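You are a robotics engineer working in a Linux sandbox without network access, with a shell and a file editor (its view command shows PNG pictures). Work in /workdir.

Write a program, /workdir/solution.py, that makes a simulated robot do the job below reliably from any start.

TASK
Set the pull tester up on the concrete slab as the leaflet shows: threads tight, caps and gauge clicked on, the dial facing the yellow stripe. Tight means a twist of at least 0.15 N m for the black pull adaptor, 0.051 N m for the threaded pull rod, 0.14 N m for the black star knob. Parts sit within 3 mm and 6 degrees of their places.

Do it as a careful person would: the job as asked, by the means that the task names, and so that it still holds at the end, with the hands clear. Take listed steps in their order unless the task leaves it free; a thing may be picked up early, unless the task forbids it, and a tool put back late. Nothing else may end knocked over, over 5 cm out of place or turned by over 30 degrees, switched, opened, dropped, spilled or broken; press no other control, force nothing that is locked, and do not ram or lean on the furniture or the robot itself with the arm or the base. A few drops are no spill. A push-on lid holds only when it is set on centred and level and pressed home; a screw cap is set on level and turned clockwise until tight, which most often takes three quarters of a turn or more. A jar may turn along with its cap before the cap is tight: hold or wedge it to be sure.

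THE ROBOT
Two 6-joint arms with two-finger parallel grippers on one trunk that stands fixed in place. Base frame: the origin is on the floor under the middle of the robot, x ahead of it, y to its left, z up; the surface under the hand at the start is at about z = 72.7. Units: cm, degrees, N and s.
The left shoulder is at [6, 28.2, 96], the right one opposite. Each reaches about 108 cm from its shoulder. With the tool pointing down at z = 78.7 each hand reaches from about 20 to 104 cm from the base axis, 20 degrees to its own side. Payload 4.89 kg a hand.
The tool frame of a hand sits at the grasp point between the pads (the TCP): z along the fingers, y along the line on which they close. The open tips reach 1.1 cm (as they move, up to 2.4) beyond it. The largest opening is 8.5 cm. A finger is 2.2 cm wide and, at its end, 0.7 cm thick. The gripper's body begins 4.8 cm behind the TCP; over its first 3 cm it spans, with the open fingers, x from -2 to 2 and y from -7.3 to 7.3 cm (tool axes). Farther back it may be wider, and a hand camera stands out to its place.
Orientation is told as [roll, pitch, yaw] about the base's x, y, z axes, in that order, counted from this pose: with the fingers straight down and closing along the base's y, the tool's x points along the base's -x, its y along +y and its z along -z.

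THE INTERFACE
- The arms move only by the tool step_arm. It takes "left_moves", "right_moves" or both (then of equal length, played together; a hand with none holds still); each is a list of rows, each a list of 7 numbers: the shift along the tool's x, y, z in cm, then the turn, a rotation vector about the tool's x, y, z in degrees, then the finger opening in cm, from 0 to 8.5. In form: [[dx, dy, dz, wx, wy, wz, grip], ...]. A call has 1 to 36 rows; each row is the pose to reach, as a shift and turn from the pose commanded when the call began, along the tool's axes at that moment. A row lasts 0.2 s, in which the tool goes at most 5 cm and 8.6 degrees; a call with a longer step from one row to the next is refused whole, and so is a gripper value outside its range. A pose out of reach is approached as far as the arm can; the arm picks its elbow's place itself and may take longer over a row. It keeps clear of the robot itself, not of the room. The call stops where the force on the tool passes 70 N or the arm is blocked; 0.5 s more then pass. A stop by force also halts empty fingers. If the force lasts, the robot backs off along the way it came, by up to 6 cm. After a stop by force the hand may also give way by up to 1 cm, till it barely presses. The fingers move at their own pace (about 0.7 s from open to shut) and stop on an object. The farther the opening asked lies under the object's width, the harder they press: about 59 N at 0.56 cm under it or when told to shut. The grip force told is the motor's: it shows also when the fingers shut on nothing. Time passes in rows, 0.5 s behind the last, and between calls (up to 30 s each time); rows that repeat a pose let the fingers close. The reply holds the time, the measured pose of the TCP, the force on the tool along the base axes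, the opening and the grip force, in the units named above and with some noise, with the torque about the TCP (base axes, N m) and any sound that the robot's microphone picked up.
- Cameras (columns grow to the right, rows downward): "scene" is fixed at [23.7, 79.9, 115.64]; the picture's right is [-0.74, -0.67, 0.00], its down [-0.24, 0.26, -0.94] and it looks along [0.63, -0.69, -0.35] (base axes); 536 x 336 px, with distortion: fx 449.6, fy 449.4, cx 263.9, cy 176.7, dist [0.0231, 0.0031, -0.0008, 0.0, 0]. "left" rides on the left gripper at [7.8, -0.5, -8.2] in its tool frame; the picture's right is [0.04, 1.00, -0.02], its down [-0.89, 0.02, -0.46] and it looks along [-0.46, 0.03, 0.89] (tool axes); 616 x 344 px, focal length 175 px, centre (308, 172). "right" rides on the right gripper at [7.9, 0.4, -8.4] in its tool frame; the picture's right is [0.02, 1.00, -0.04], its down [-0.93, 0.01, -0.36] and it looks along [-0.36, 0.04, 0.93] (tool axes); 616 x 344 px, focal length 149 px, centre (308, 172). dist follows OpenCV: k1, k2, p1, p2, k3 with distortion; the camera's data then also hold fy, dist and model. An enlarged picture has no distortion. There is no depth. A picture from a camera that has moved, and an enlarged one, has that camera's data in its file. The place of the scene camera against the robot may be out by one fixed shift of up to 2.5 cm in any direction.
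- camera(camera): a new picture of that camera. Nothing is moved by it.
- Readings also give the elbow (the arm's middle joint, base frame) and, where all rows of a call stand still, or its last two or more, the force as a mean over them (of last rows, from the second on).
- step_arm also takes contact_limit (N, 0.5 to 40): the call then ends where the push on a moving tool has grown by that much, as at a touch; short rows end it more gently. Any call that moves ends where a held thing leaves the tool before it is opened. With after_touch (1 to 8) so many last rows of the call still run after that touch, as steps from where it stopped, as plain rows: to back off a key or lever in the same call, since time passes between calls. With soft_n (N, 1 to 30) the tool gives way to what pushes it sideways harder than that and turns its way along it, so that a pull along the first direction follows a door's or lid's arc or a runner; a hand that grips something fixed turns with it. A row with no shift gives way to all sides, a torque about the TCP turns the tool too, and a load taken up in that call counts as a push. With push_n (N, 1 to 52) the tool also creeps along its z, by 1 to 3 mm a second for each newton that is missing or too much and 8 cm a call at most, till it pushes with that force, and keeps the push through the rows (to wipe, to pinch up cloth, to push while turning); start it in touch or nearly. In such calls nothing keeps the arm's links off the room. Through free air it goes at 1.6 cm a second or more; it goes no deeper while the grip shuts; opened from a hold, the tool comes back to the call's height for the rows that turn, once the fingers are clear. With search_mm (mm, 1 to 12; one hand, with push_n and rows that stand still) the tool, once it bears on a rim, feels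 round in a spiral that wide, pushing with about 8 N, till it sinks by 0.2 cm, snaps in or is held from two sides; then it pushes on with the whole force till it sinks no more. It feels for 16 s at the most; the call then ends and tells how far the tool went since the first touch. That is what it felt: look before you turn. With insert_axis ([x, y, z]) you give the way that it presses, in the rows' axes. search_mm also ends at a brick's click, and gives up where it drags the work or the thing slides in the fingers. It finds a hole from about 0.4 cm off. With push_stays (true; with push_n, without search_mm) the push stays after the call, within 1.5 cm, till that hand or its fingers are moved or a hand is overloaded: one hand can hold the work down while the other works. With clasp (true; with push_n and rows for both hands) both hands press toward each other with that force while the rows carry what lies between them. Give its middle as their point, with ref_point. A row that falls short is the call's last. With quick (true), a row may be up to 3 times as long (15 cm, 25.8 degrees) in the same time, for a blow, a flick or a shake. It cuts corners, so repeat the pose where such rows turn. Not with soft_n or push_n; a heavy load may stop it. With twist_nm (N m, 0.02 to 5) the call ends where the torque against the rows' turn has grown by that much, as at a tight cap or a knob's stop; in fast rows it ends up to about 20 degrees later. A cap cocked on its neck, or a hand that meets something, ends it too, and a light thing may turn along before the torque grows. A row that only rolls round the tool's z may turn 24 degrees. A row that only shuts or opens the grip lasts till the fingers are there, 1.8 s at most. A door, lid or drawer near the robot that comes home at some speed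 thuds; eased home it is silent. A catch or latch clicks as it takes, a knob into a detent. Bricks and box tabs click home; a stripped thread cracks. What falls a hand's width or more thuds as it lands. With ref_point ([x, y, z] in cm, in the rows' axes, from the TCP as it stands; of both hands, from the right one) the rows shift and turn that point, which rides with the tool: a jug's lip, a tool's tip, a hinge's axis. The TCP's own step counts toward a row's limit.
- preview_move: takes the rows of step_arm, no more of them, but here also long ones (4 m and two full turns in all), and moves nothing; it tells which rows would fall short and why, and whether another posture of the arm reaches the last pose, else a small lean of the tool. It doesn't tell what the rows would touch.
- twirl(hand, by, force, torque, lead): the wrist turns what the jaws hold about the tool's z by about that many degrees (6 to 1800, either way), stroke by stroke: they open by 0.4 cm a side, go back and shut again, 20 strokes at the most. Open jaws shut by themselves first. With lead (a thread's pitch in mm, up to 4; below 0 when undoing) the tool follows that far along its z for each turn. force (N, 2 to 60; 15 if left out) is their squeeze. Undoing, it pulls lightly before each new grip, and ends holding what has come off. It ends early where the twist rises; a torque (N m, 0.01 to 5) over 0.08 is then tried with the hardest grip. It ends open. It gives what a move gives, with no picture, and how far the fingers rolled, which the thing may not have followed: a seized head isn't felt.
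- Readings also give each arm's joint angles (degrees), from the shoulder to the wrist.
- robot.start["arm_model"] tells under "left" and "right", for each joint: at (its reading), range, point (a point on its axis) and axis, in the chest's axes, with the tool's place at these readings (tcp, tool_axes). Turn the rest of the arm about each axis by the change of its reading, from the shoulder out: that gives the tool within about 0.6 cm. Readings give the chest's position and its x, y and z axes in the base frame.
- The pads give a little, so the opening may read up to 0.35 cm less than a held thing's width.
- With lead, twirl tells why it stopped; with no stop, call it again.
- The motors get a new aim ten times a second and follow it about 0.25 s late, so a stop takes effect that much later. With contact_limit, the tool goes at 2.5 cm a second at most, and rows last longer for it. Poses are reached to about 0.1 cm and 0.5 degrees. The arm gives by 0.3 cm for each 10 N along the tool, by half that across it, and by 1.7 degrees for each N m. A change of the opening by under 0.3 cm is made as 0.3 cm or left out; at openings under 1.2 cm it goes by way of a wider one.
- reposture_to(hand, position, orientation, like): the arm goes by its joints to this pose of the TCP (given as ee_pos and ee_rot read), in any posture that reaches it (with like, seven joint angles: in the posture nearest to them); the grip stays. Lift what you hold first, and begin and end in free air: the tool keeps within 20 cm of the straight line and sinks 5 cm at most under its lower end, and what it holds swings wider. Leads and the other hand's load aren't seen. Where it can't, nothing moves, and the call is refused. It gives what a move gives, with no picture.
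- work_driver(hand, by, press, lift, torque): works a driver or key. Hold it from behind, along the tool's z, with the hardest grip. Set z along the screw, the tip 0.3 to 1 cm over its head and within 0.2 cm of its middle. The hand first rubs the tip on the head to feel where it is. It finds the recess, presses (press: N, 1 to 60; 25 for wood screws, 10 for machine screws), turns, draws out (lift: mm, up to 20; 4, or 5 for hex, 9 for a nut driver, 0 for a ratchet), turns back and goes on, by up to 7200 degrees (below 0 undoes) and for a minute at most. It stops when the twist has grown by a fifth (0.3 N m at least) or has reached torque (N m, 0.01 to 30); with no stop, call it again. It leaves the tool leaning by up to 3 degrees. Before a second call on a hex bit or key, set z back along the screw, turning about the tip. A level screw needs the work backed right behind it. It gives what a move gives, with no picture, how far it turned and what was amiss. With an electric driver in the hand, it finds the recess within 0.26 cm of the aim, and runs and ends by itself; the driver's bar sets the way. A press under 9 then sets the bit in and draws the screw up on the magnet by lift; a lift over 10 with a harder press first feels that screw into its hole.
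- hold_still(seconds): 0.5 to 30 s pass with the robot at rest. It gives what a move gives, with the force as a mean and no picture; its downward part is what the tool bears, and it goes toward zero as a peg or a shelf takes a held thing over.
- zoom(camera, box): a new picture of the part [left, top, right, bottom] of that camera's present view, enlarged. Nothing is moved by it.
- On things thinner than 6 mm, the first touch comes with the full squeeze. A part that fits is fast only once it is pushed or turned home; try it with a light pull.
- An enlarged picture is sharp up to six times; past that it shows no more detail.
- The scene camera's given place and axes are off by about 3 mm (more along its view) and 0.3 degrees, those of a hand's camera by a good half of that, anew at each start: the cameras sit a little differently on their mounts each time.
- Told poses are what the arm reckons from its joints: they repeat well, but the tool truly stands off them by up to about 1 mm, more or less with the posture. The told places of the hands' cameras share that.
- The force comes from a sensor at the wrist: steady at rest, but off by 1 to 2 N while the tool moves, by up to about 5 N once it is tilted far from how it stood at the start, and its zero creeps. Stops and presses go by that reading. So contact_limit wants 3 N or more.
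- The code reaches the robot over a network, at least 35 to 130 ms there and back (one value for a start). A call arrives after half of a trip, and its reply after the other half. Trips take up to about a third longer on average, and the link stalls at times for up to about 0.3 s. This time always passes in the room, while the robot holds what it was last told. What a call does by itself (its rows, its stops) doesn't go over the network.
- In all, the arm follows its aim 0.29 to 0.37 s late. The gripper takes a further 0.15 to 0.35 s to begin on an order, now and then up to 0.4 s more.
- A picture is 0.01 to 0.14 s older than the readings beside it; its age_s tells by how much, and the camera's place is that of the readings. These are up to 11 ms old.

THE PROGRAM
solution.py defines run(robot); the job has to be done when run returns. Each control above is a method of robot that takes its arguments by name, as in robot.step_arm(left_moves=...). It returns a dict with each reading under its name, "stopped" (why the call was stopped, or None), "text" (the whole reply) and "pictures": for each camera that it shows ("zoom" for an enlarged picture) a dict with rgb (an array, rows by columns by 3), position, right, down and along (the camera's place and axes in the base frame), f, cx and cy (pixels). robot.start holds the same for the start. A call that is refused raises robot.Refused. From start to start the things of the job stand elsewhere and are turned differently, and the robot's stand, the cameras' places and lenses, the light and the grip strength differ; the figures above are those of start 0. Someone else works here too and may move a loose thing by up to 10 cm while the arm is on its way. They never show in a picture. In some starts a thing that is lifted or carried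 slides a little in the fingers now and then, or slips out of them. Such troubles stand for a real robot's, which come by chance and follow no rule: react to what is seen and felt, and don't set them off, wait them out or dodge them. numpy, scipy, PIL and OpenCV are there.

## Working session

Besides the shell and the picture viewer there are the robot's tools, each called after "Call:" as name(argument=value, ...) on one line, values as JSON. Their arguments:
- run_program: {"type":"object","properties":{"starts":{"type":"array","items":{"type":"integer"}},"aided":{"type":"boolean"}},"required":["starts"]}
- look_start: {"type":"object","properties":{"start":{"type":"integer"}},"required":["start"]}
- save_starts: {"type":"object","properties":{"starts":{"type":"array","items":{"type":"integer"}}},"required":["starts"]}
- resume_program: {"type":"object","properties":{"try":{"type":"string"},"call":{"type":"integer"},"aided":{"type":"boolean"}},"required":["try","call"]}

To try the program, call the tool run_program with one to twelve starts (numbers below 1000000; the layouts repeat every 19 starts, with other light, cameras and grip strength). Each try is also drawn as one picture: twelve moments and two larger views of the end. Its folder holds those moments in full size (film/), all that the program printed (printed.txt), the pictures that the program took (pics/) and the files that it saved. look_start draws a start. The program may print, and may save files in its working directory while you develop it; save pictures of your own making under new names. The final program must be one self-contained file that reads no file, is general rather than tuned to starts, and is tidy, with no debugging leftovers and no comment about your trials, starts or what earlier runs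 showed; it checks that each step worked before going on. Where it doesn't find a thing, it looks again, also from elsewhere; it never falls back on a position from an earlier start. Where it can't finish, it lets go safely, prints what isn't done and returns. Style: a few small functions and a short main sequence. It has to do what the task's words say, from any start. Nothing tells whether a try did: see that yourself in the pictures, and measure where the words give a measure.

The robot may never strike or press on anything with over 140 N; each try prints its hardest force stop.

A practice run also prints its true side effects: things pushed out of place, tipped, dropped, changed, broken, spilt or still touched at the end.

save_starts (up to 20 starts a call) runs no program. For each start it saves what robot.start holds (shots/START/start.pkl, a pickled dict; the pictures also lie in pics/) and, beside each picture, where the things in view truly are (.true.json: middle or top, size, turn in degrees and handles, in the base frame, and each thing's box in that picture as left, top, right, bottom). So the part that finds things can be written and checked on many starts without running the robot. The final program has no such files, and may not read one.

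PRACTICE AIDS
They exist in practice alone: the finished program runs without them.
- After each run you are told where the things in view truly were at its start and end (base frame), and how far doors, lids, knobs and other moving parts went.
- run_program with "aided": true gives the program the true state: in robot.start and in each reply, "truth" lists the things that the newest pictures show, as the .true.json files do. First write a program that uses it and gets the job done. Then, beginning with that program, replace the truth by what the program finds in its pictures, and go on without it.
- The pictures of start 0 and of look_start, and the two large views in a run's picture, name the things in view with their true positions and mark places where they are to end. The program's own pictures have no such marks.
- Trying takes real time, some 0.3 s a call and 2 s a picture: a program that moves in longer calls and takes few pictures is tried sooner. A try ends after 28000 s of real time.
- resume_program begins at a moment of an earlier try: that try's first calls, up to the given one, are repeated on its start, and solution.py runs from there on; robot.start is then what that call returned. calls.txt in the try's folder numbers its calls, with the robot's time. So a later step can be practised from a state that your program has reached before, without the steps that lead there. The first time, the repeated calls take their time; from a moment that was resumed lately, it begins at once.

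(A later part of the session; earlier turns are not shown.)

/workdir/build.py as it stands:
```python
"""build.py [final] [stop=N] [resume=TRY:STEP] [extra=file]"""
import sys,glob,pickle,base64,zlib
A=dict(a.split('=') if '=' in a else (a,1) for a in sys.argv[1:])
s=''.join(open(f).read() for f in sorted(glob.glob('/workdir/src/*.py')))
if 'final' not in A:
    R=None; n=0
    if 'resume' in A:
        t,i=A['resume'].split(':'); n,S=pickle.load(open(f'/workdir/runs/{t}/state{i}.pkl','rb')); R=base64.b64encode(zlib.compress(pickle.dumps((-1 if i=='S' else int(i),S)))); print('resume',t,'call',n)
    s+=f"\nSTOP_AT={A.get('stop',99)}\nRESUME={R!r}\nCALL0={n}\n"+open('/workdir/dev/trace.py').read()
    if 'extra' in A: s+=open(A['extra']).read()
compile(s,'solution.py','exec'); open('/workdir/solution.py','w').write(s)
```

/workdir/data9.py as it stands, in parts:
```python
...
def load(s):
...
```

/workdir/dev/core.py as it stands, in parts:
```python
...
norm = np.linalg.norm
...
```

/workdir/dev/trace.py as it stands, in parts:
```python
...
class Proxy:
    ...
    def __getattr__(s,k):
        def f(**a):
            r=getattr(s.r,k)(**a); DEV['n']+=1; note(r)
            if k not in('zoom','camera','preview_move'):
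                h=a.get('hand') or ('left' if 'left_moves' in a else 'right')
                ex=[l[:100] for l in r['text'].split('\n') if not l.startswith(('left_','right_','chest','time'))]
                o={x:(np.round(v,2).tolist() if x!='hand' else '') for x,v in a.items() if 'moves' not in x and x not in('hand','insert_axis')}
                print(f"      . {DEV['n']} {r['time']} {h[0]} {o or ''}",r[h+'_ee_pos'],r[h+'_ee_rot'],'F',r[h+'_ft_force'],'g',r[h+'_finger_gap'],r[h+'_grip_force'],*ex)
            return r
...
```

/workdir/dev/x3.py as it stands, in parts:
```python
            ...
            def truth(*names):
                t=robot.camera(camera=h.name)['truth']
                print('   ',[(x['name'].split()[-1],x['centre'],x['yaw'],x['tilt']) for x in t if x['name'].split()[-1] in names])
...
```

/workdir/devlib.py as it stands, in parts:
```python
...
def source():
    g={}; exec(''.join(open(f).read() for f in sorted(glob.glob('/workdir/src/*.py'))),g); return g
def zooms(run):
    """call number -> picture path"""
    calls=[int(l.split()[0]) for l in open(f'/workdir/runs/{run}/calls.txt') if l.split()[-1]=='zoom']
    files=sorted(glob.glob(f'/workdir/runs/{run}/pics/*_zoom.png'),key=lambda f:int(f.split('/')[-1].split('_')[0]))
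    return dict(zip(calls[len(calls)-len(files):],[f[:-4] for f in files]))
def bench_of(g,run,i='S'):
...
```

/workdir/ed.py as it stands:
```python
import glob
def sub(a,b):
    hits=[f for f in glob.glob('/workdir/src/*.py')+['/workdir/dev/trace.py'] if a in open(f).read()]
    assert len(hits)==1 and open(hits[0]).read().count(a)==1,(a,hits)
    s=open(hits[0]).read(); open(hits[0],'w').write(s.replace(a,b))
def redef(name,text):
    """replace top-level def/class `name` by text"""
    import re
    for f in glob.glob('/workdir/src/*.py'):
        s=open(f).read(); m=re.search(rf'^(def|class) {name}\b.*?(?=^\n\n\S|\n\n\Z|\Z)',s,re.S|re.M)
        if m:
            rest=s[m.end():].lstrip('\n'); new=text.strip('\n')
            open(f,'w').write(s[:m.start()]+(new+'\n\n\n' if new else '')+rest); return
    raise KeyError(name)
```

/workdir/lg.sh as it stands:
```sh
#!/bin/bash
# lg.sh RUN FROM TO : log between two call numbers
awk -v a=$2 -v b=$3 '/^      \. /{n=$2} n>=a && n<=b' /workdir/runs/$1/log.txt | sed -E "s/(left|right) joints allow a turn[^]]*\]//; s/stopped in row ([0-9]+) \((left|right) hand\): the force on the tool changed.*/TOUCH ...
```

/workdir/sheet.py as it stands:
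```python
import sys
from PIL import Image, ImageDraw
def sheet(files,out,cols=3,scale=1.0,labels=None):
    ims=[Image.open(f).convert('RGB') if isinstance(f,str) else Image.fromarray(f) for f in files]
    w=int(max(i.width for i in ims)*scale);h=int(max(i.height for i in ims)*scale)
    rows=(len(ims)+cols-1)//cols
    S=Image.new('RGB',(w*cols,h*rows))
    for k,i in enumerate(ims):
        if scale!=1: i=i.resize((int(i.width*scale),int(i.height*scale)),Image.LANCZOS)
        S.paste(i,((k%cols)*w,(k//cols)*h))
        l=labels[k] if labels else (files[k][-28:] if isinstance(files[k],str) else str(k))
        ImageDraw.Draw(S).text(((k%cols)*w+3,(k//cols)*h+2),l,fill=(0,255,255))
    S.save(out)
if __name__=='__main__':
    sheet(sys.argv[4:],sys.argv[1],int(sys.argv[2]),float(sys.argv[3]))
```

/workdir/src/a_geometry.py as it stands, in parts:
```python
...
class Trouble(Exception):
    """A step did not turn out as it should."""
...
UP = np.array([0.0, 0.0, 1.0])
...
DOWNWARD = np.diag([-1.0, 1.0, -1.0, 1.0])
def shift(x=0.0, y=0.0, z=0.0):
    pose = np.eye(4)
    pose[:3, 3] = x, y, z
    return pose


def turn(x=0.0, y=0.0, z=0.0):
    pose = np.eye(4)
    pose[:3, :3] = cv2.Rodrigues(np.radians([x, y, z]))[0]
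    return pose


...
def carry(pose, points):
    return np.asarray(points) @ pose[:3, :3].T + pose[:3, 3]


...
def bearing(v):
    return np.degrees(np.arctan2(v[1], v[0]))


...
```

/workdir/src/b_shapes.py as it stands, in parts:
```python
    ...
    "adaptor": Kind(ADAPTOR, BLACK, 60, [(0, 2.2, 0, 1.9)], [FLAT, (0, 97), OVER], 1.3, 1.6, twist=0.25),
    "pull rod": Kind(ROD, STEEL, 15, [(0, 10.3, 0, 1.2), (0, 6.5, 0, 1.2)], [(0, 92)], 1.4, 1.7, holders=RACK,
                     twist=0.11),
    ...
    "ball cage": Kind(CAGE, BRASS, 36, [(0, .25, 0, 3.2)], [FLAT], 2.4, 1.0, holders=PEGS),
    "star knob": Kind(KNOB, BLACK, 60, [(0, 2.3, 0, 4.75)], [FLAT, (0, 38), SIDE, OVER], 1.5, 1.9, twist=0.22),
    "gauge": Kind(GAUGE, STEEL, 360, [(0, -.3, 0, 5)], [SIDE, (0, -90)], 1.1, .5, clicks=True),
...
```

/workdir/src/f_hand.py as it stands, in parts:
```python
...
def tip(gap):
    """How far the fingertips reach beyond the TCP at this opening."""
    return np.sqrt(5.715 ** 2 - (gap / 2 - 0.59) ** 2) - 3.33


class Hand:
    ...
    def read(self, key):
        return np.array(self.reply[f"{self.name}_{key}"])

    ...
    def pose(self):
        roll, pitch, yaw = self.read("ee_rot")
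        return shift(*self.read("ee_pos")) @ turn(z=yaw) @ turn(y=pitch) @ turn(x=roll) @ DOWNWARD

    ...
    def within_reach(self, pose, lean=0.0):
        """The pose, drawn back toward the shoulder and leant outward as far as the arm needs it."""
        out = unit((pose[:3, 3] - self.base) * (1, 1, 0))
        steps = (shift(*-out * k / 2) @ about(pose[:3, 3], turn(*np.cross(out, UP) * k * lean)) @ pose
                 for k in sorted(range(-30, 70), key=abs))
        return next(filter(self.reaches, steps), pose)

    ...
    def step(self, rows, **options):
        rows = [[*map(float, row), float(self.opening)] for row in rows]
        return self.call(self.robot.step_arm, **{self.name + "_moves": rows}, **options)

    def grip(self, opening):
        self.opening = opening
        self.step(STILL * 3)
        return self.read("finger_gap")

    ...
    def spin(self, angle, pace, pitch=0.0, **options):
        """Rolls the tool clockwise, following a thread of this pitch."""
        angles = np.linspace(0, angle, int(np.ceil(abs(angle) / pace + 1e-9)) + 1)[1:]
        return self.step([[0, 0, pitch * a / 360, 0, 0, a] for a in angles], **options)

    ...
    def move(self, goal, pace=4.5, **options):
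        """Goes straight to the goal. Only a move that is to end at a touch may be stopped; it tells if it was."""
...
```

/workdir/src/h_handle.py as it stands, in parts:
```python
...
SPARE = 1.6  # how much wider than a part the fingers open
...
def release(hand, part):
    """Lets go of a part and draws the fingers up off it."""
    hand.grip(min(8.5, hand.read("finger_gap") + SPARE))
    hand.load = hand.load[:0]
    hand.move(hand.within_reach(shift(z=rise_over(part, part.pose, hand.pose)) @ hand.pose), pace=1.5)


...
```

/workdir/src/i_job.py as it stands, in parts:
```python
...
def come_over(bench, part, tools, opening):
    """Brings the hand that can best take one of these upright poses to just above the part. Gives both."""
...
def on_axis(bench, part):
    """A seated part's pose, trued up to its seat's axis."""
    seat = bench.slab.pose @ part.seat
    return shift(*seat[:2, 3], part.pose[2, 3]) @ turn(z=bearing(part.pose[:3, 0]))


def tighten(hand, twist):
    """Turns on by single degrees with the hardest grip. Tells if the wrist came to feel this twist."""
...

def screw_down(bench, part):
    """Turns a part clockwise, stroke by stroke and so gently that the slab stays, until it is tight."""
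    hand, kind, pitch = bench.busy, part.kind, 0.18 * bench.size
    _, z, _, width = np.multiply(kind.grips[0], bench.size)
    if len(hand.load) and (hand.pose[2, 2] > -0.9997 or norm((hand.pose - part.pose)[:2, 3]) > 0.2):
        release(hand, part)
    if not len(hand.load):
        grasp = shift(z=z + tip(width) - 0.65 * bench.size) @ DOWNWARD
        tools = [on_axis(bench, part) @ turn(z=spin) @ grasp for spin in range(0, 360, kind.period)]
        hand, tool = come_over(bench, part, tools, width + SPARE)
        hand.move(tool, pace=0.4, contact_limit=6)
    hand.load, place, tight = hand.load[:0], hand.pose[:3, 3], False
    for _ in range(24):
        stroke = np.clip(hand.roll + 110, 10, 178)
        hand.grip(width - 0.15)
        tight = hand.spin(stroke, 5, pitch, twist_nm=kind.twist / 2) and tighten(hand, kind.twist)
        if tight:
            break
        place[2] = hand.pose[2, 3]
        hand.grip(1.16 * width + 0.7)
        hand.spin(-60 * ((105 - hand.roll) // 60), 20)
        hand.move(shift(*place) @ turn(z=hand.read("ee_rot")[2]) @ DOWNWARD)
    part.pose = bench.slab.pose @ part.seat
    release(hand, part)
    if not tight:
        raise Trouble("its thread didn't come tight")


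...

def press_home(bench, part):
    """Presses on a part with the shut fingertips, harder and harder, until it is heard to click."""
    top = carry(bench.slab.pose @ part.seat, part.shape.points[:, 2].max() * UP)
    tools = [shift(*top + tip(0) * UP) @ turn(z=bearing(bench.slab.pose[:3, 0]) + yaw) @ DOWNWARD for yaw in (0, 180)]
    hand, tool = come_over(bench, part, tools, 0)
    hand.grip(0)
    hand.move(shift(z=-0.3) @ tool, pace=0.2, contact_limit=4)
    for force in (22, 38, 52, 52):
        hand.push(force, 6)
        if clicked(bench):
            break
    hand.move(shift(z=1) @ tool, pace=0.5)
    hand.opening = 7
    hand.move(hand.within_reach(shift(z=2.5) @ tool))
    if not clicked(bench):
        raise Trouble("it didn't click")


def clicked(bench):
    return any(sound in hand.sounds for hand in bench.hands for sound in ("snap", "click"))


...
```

```bash
cd /workdir && grep -B4 -n "left the tool" runs/017_start17/log.txt runs/01[01]_start2/*.txt | cut -c1-230; ./lg.sh 019_start1 655 665 150;  ./lg.sh 019_start1 722 783 150
```

```text
runs/017_start17/log.txt-115-      . 120 195.3 l  [36.66, 22.69, 77.1] [-0.1, 0.1, -95.3] F [-0.2, 0.0, 1.1] g 6.64 0.0 left joints allow a turn about the tool's z of: [90.0, -260.0]
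runs/017_start17/log.txt-116-      . 121 197.7 l {'contact_limit': 6} [36.66, 22.69, 74.59] [-0.1, 0.1, -95.3] F [-0.1, -0.2, 0.8] g 6.64 0.1 left joints allow a turn about the tool's z of: [90.0, -260.0]
runs/017_start17/log.txt-117-      . 122 199.5 l  [36.68, 22.69, 74.6] [-0.1, 0.1, -95.3] F [-1.1, -0.3, 4.7] g 5.0 35.0 left joints allow a turn about the tool's z of: [90.0, -260.0]
runs/017_start17/log.txt-118-      . 124 201.5 l  [36.63, 22.68, 77.11] [-0.1, 0.1, -95.3] F [0.0, 0.3, -2.0] g 5.0 35.2 left joints allow a turn about the tool's z of: [90.0, -260.0]
runs/017_start17/log.txt:119:      . 125 202.8 l  [36.57, 22.65, 83.87] [0.1, 0.0, -95.2] F [0.2, 0.1, -0.2] g 3.68 2.0 left joints allow a turn about the tool's z of: [90.0, -260.0] stopped in row 3 (left hand): the held thing le
--
runs/011_start2/log.txt-68-seat 0.08 l t 598.4 [67.46 10.8  91.93] [  -0.4    0.1 -155.1] F [ 0.1  0.  -2.6] T [-0.04  0.02  0.02] gap 4.32 52.7 ['stopped in row 10 (left hand): the force on the tool changed by as much as was aske
runs/011_start2/log.txt-69-   truth [([65.0, 9.7, 90.2], -65.0, 0, [88.7, 91.7])]
runs/011_start2/log.txt-70-gripped r t 617.1 [ 65.71 -18.94  77.1 ] [  0.   -0.1 -89.9] F [-0.4 -0.1 -0.4] T [ 0.01 -0.05  0.01] gap 3.31 51.8 []
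runs/011_start2/log.txt-71-lifted r t 620.5 [ 65.68 -19.06  80.13] [  0.   -0.1 -89.9] F [-0.5 -0.2 -1.4] T [ 0.03 -0.06 -0.01] gap 3.31 51.4 []
runs/011_start2/log.txt:72:STOP r t 624.2 [ 66.4   -7.74 104.03] [ -0.2   0.1 -46.1] F [-0.3 -0.1 -0.8] T [ 0.03 -0.03  0.01] gap 0.0 13.3 ['heard: thud', 'stopped in row 6 (right hand): the held thing left the tool; the commanded
--
runs/011_start2/log.txt-76-seat 3.21 r t 649.2 [67.18 11.26 97.13] [-0.3  0.2 25.2] F [-0.6 -0.7  0.1] T [ 0.04 -0.07  0.  ] gap 0.0 42.3 ['stopped in row 3 (right hand): the force on the tool changed by as much as was asked; the 
runs/011_start2/log.txt-77-   truth [([61.3, -9.7, 74.2], -2.0, 0, [74.0, 74.5]), ([65.5, -26.0, 75.1], 89.0, 0, [74.8, 75.4])]
runs/011_start2/log.txt-78-gripped r t 662.0 [ 65.83 -12.06  77.24] [ -0.1   0.  -89.9] F [-2.7 -0.3  0.7] T [ 0.08 -0.25  0.  ] gap 1.12 52.3 []
runs/011_start2/log.txt-79-lifted r t 665.2 [ 65.93 -11.95  80.03] [  0.    0.  -90.2] F [-0.6 -0.3 -6.3] T [0.22 0.01 0.  ] gap 1.12 53.1 []
runs/011_start2/log.txt:80:STOP r t 666.5 [ 65.99 -11.88  91.86] [  0.3  -0.3 -90.3] F [-0.1 -0.4 -0.9] T [ 0.05 -0.01 -0.01] gap 0.0 43.1 ['stopped in row 4 (right hand): the held thing left the tool; the commanded pose is now th
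--
runs/011_start2/log.txt-91-seat 1.95 r t 738.7 [67.44 10.93 97.05] [ 0.1 -0.3 24.7] F [-0.1 -0.5  0.9] T [ 0.06 -0.01 -0.01] gap 3.28 51.2 ['stopped in row 3 (right hand): the force on the tool changed by as much as was asked; the
runs/011_start2/log.txt-92-   truth [([61.7, -9.0, 74.2], -5.0, 0, [74.0, 74.5]), ([65.8, 10.7, 93.3], -132.0, 64, [91.3, 95.3])]
runs/011_start2/log.txt-93-gripped r t 750.3 [ 54.3  -40.21  76.8 ] [  0.2   0.  -25.1] F [-0.7 -0.3 -0.2] T [ 0.03 -0.07  0.01] gap 5.11 51.8 []
runs/011_start2/log.txt-94-lifted r t 753.3 [ 54.27 -40.21  78.79] [  0.1   0.  -25.2] F [-0.3 -0.1 -1.9] T [ 0.02 -0.03 -0.02] gap 5.11 51.7 []
runs/011_start2/log.txt:95:STOP r t 755.5 [ 54.28 -40.17 106.02] [  0.    0.  -25.2] F [-0.8 -0.4 -0.8] T [ 0.04 -0.11 -0.03] gap 4.03 0.2 ['heard: thud', 'stopped in row 7 (right hand): the held thing left the tool; the commanded
655 1167.5 r  [57.62,-8.28,95.0] [0.3,-0.3,32.1] F [-0.3,-0.3,0.6] g 5.25 90.4 
656 1168.3 r  [57.61,-8.28,95.0] [0.3,-0.3,31.9] F [-0.5,-0.1,0.6] g 5.25 90.8 
  tighten [656 t=1168 cpu=0.2] False [-0.02 -0.07  0.16]
657 1170.0 r  [57.61,-8.28,95.0] [0.3,-0.3,31.4] F [-0.3,0.0,0.6] g 5.95 0.1 
658 1171.4 r  [57.6,-8.28,95.0] [0.2,-0.3,91.3] F [-0.8,-0.5,0.1] g 5.95 0.0 
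659 1172.5 r  [57.6,-8.28,95.0] [0.1,0.1,91.2] F [-1.0,-0.6,0.4] g 5.95 0.1 
660 1174.9 r  [57.54,-8.27,95.04] [-0.4,-0.1,91.2] F [-1.9,-0.9,3.0] g 5.25 90.8 
661 1175.8 r {'twist_nm': 0.11} [57.54,-8.28,95.04] [-0.5,-0.1,90.4] F [-0.8,-0.5,0.5] g 5.25 90.7  stopped in row 2 (right hand): the torque grew by 
662 1177.5 r  [57.54,-8.28,95.04] [-0.4,-0.1,90.4] F [-0.5,-0.5,-0.2] g 5.84 0.0 
663 1179.5 r  [57.55,-8.28,95.07] [-0.5,-0.1,90.4] F [-0.7,-0.3,-0.2] g 5.25 90.3 
664 1180.4 r  [57.55,-8.28,95.07] [-0.5,-0.1,90.4] F [-0.5,-0.5,-0.1] g 5.25 91.1 
665 1181.2 r  [57.55,-8.28,95.07] [-0.5,-0.1,90.2] F [-0.3,-0.2,-0.3] g 5.25 90.8 
722 1230.0 r  [57.56,-8.27,95.06] [-0.5,0.0,67.4] F [-0.4,-0.4,0.5] g 5.25 90.3 
723 1230.8 r  [57.56,-8.27,95.06] [-0.5,0.0,66.8] F [-0.1,-0.2,0.3] g 5.25 90.3 
  tighten [723 t=1231 cpu=0.2] False [ 0.03 -0.03  0.22]
724 1232.5 r  [57.57,-8.28,95.07] [-0.2,-0.4,66.8] F [-0.7,-0.5,0.1] g 5.95 0.1 
725 1233.3 r  [57.57,-8.28,95.06] [-0.2,-0.4,66.8] F [-0.9,-0.4,0.0] g 5.95 0.0 
726 1234.4 r  [57.57,-8.28,95.06] [-0.2,0.3,66.8] F [-0.9,-0.5,0.3] g 5.95 0.1 
727 1236.2 r  [57.58,-8.27,95.09] [-0.2,0.3,66.8] F [-1.1,-0.8,2.7] g 5.25 91.0 
728 1237.1 r {'twist_nm': 0.11} [57.58,-8.27,95.09] [-0.2,0.3,66.2] F [-0.6,-0.6,0.9] g 5.25 91.3  stopped in row 2 (right hand): the torque grew by t
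729 1238.7 r  [57.58,-8.27,95.09] [-0.2,0.3,66.7] F [-0.6,-1.0,0.6] g 5.84 0.0 
730 1240.6 r  [57.58,-8.27,95.12] [-0.2,0.3,66.7] F [-0.9,-0.9,0.8] g 5.25 90.1 
731 1241.4 r  [57.58,-8.27,95.12] [-0.2,0.3,66.6] F [-0.7,-0.8,0.2] g 5.25 90.1 
732 1242.3 r  [57.57,-8.27,95.12] [-0.2,0.3,66.5] F [-0.5,-1.2,0.5] g 5.25 90.2 
  tighten [732 t=1242 cpu=0.0] True [ 0.19 -0.12  0.23]
733 1243.9 r  [57.57,-8.27,95.12] [-0.2,0.3,66.0] F [-0.9,-1.1,0.2] g 6.83 0.0 
734 1245.2 r  [57.55,-8.29,97.57] [-0.2,0.3,66.0] F [-1.0,-0.8,-0.3] g 6.83 0.1 
  sight_slab [735 t=1245 cpu=0.2] right q 0.57 moved [ 0.07 -0.  ] -0.35 err [(([0.11,0.11]),(-0.1))]
  confirm [736 t=1245 cpu=0.4] star knob q 0.78 off [-0.01 -0.03  0.09] yaw 6.0 tilt 0.0 err [0.08 0.1  0.07] true tilt 0 ['','']
== 13 gauge call 736 t=1245.2
  plan_seating [736 t=1245 cpu=0.0] gauge right grasp [-1.45  0.    0.55] pick [ 48.51 -34.46  75.97] yaw 7.7 tilt 31.5 put [ 51.18 -11.84  93.31] yaw
737 1249.0 r  [48.38,-34.49,97.56] [1.0,31.2,7.7] F [-0.5,-1.8,0.1] g 6.37 0.0 
738 1250.8 r  [48.43,-34.42,79.13] [0.7,31.5,7.5] F [-0.6,-2.5,-0.3] g 6.37 0.0 
  inspect [739 t=1251 cpu=0.1] gauge q [0.58 0.66 0.11] [ 47.9  -34.47  74.54] yaw 162.9 tilt 91.5 err [ 0.12  0.09 -0.03] true tilt 90
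740 1252.0 r  [48.43,-34.42,79.16] [0.7,31.5,7.5] F [-0.5,-2.4,-0.2] g 6.37 0.1 
741 1254.5 r {'contact_limit': 6} [48.48,-34.43,75.95] [0.7,31.5,7.5] F [-0.7,-2.1,0.7] g 6.37 0.0 
742 1256.3 r  [48.49,-34.42,75.97] [0.6,31.5,7.5] F [-1.5,-1.4,1.0] g 4.76 89.9 
744 1258.3 r  [48.43,-34.44,79.1] [0.6,31.5,7.5] F [-0.3,-2.3,-1.2] g 4.76 89.9 
745 1260.0 r  [48.43,-34.44,96.56] [0.6,31.5,7.5] F [-0.6,-1.9,-1.3] g 4.76 90.5 
746 1263.6 r  [51.27,-11.89,96.61] [0.2,-59.9,28.5] F [1.8,0.5,0.3] g 4.76 90.2 
  slide_in_hand [747 t=1264 cpu=0.1] gauge q [0.69 0.62 0.59]  [0. 0. 0.] [0. 0. 0.] err [0.09 0.12 0.07] true tilt 1
748 1265.2 r  [51.18,-11.83,94.92] [0.2,-59.9,28.5] F [2.2,1.2,1.0] g 4.76 90.2 
749 1266.9 r {'contact_limit': 3.5} [51.17,-11.85,94.28] [0.1,-59.9,28.5] F [2.3,0.1,0.5] g 4.76 90.1  TOUCH
750 1285.0 r {'push_n': 8,'search_mm': 4} [51.14,-11.91,93.41] [0.4,-60.5,27.5] F [3.8,4.4,9.1] g 4.76 90.1  the right tool went since the first touch
751 1286.0 r  [51.14,-11.91,93.41] [0.5,-60.4,28.4] F [4.8,2.7,6.6] g 4.76 90.7 
752 1287.1 r {'contact_limit': 3.5} [51.17,-11.88,93.44] [0.0,-60.3,29.0] F [3.1,0.7,3.1] g 4.76 90.1  TOUCH
  lower [752 t=1287 cpu=0.0] True off [-0.01 -0.04  0.13]
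753 1288.8 r  [51.11,-11.9,93.41] [0.2,-59.8,28.9] F [2.4,1.1,1.3] g 6.4 0.1 
754 1290.4 r  [51.14,-11.88,98.78] [0.2,-59.8,28.9] F [2.5,0.8,0.8] g 6.4 0.0 
755 1291.5 r  [51.17,-11.86,100.74] [0.2,-59.8,29.4] F [2.1,0.3,0.4] g 3.71 0.6 
756 1296.1 r  [52.37,-11.13,100.77] [-0.1,-0.4,-61.0] F [-0.7,-1.4,0.5] g 3.71 0.1 
757 1297.2 r  [52.47,-11.15,98.3] [-0.1,0.1,-61.0] F [-0.3,-0.8,0.6] g 3.67 0.0 
  sight_slab [758 t=1297 cpu=0.2] right q 0.56 moved [ 0.08 -0.01] -0.74 err [(([0.09,0.1 ]),(0.2))]
759 1298.5 r  [52.47,-11.14,98.32] [-0.1,0.1,-61.5] F [-0.7,-0.5,0.7] g 3.71 0.0 
760 1301.0 r {'contact_limit': 6} [52.51,-11.11,95.26] [-0.1,0.1,-61.5] F [-1.3,-1.1,0.8] g 3.71 0.3 
761 1302.8 r  [52.51,-11.11,95.27] [-0.1,0.1,-61.5] F [-1.2,-0.9,0.8] g 2.06 26.2 
762 1307.5 r  [52.49,-11.07,95.27] [-0.4,0.2,94.6] F [1.4,0.0,0.2] g 2.06 26.4 
763 1309.0 r  [52.5,-11.06,95.27] [-0.3,0.1,118.0] F [-0.3,-0.7,0.1] g 2.06 26.2 
764 1310.8 r  [52.5,-11.06,95.27] [-0.3,0.1,117.9] F [-0.4,-0.8,0.2] g 3.71 0.1 
765 1312.2 r  [52.47,-11.07,98.8] [-0.3,0.1,117.9] F [-0.2,-1.0,-0.2] g 3.71 0.2 
766 1313.3 r  [52.48,-11.07,101.47] [-0.4,0.1,117.9] F [-0.9,-0.8,-0.8] g 0.0 59.5 
767 1318.0 r  [52.49,-11.06,101.48] [-0.1,-0.1,-38.5] F [-1.1,-0.6,0.9] g 0.0 70.8 
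768 1319.6 r  [52.48,-11.06,101.5] [-0.1,0.0,-61.7] F [-1.2,-0.4,0.9] g 0.0 70.8 
769 1320.6 r  [52.51,-11.06,99.47] [-0.1,0.0,-61.6] F [-0.7,-1.0,0.8] g 0.0 71.1 
  sight_slab [770 t=1321 cpu=0.2] right q 0.61 moved [-0.01  0.02] -0.03 err [(([0.08,0.13]),(0.2))]
771 1322.0 r  [52.5,-11.07,99.48] [-0.1,0.0,-61.7] F [-0.7,-1.0,0.7] g 0.0 70.9 
772 1323.3 r  [52.5,-11.07,99.48] [-0.1,0.0,-61.7] F [-0.7,-0.8,0.9] g 0.0 70.3 
773 1326.3 r {'contact_limit': 4} [52.48,-11.05,97.6] [-0.1,0.0,-62.1] F [-0.7,-1.3,2.1] g 0.0 70.7  TOUCH
774 1328.2 r {'push_n': 22} [52.5,-11.07,97.55] [0.3,-0.2,-62.1] F [-2.8,-2.5,22.7] g 0.0 83.9 
775 1330.0 r {'push_n': 38} [52.58,-11.0,97.47] [0.5,-0.2,-62.1] F [-3.6,-2.5,37.4] g 0.0 83.7 
776 1331.9 r {'push_n': 52} [52.47,-11.04,97.4] [0.5,-0.3,-62.2] F [-6.8,-4.6,50.5] g 0.0 83.7  heard: snap
777 1333.3 r  [52.48,-11.08,97.43] [0.0,0.2,-61.9] F [-4.3,-3.2,28.0] g 0.0 83.7 
778 1334.9 r  [52.42,-11.03,98.86] [-0.6,0.3,-61.8] F [-0.2,-0.3,0.5] g 7.03 0.1 
  sight_slab [779 t=1335 cpu=0.2] right q 0.59 moved [0.02 0.02] 0.08 err [(([0.1 ,0.15]),(0.2))]
  confirm [780 t=1335 cpu=0.3] gauge q 0.58 off [-0.   -0.   -0.06] yaw -2.8 tilt 0.0 err [0.   0.06 0.01] true tilt 0 ['','heard: snap']
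781 1336.8 r  [52.38,-11.06,110.01] [-0.5,0.3,-61.8] F [-0.5,-0.6,-0.2] g 7.03 0.1 
782 1339.2 r  [37.07,-29.01,109.94] [-0.1,0.1,0.4] F [-0.3,-0.3,0.5] g 7.03 0.1 
END done
```

```bash
cd /workdir && cat > t1.py <<'E'
from devlib import *
g=source()
for run in ['019_start1','019_start3','019_start6','019_start16','017_start7','017_start17','016_start10','016_start11']:
    b=bench_of(g,run); T=pickle.load(open(f'runs/{run}/truth.pkl','rb'))
    k=b.parts[12]; a=b.parts[1]
    print(run,(g['bearing'](k.pose[:3,0])-T['knob'][0]['yaw'])%60,T['knob'][0]['size'],(g['bearing'](a.pose[:3,0])-T['adaptor'][0]['yaw'])%60)
z=zooms('019_start1')
ims=[np.array(Image.open(z[c]+'.png').convert('RGB')) for c in (519,527,736)]
Image.fromarray(np.hstack([cv2.resize(i,(500,280)) for i in ims])).save('v1.jpg')
E
python3 t1.py
```

```text
019_start1 30.1095962452699 [5.2, 4.5, 3.1] 32.57356230341843
019_start3 30.36368683583494 [5.2, 4.5, 3.0] 29.938246060931533
019_start6 30.62669468227523 [5.9, 5.1, 3.4] 32.74740587723434
019_start16 29.727345029598 [5.4, 4.7, 3.1] 29.873011763095334
017_start7 29.938044540990404 [5.5, 4.8, 3.2] 28.064661533456665
017_start17 29.556728704363614 [5.1, 4.4, 3.0] 28.47317064022822
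016_start10 29.557387922235833 [5.7, 4.9, 3.3] 30.493862455491445
016_start11 29.763835903046854 [5.2, 4.5, 3.0] 27.33008561148921
```

View /workdir/v1.jpg

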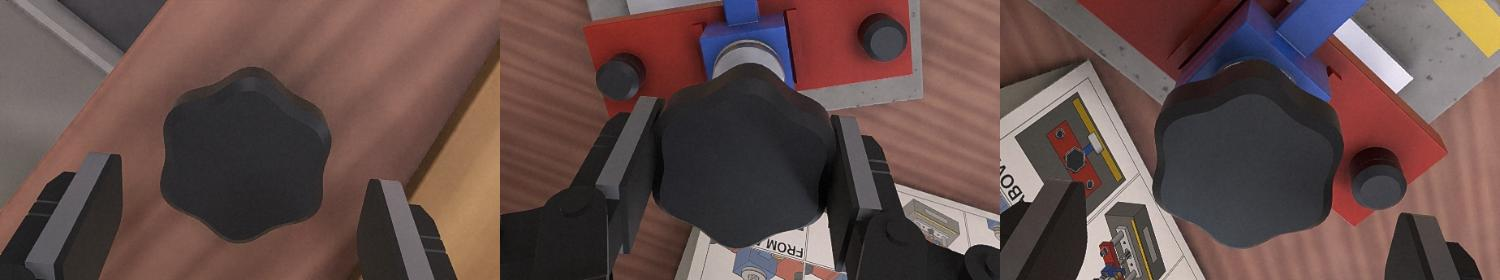

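```bash
cd /workdir && cat > e1.py <<'E'
from ed import *
sub('[(0, 2.3, 0, 4.75)]','[(0, 2.3, 30, 4.75)]')
sub('[(0, 10.3, 0, 1.2), (0, 6.5, 0, 1.2)]','[(0, 10.3, 0, 1.16), (0, 6.5, 0, 1.16)]')
redef('screw_down','''
def screw_down(bench, part):
    """Turns a part clockwise, stroke by stroke and so gently that the slab stays, until it is tight."""
    hand, kind, pitch = bench.busy, part.kind, 0.18 * bench.size
    _, z, yaw, width = np.multiply(kind.grips[0], (1, bench.size, 1, bench.size))
    if len(hand.load) and (hand.pose[2, 2] > -0.9997 or norm((hand.pose - part.pose)[:2, 3]) > 0.2):
        release(hand, part)
    if not len(hand.load):
        grasp = shift(z=z + tip(width) - 0.65 * bench.size) @ DOWNWARD
        tools = [on_axis(bench, part) @ turn(z=yaw + spin) @ grasp for spin in range(0, 360, kind.period)]
        hand, tool = come_over(bench, part, tools, width + SPARE)
        hand.move(tool, pace=0.4, contact_limit=6)
    hand.load, place, tight = hand.load[:0], hand.pose[:3, 3], False
    for _ in range(24):
        place[2] = hand.pose[2, 3]
        hand.grip(1.16 * width + 0.7)
        hand.spin(-60 * ((105 - hand.roll) // 60), 20)
        hand.move(shift(*place) @ turn(z=hand.read("ee_rot")[2]) @ DOWNWARD)
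        hand.grip(width - 0.15)
        tight = hand.spin(178, 5, pitch, twist_nm=kind.twist / 2) and tighten(hand, kind.twist)
        if tight:
            break
    part.pose = bench.slab.pose @ part.seat
    release(hand, part)
    if not tight:
        raise Trouble("its thread didn't come tight")
''')
redef('press_home','''
def press_home(bench, part):
    """Presses on a part with the shut fingertips, harder and harder, until it is heard to click."""
    top = carry(bench.slab.pose @ part.seat, part.shape.points[:, 2].max() * UP)
    tools = [shift(*top + tip(0) * UP) @ turn(z=bearing(bench.slab.pose[:3, 0]) + yaw) @ DOWNWARD for yaw in (0, 180)]
    hand, tool = come_over(bench, part, tools, 0)
    hand.grip(0)
    hand.move(shift(z=-0.3) @ tool, pace=0.2, contact_limit=4)
    depth = 0
    while depth < 3 and hand.read("ft_force")[2] < 56 and not clicked(bench):
        hand.step([[0, 0, 0.2, 0, 0, 0]])
        depth += 0.2
    hand.step([[0, 0, -depth - 1, 0, 0, 0]] * 2)
    hand.opening = 7
    hand.move(hand.within_reach(shift(z=2.5) @ tool))
    if not clicked(bench):
        raise Trouble("it didn't click")
''')
sub("""'F',r[h+'_ft_force'],'g'""","""'F',r[h+'_ft_force'],'T',r[h+'_wrist_torque'][2],'g'""")
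E
python3 e1.py && python3 build.py
```

```text
(no output)
```

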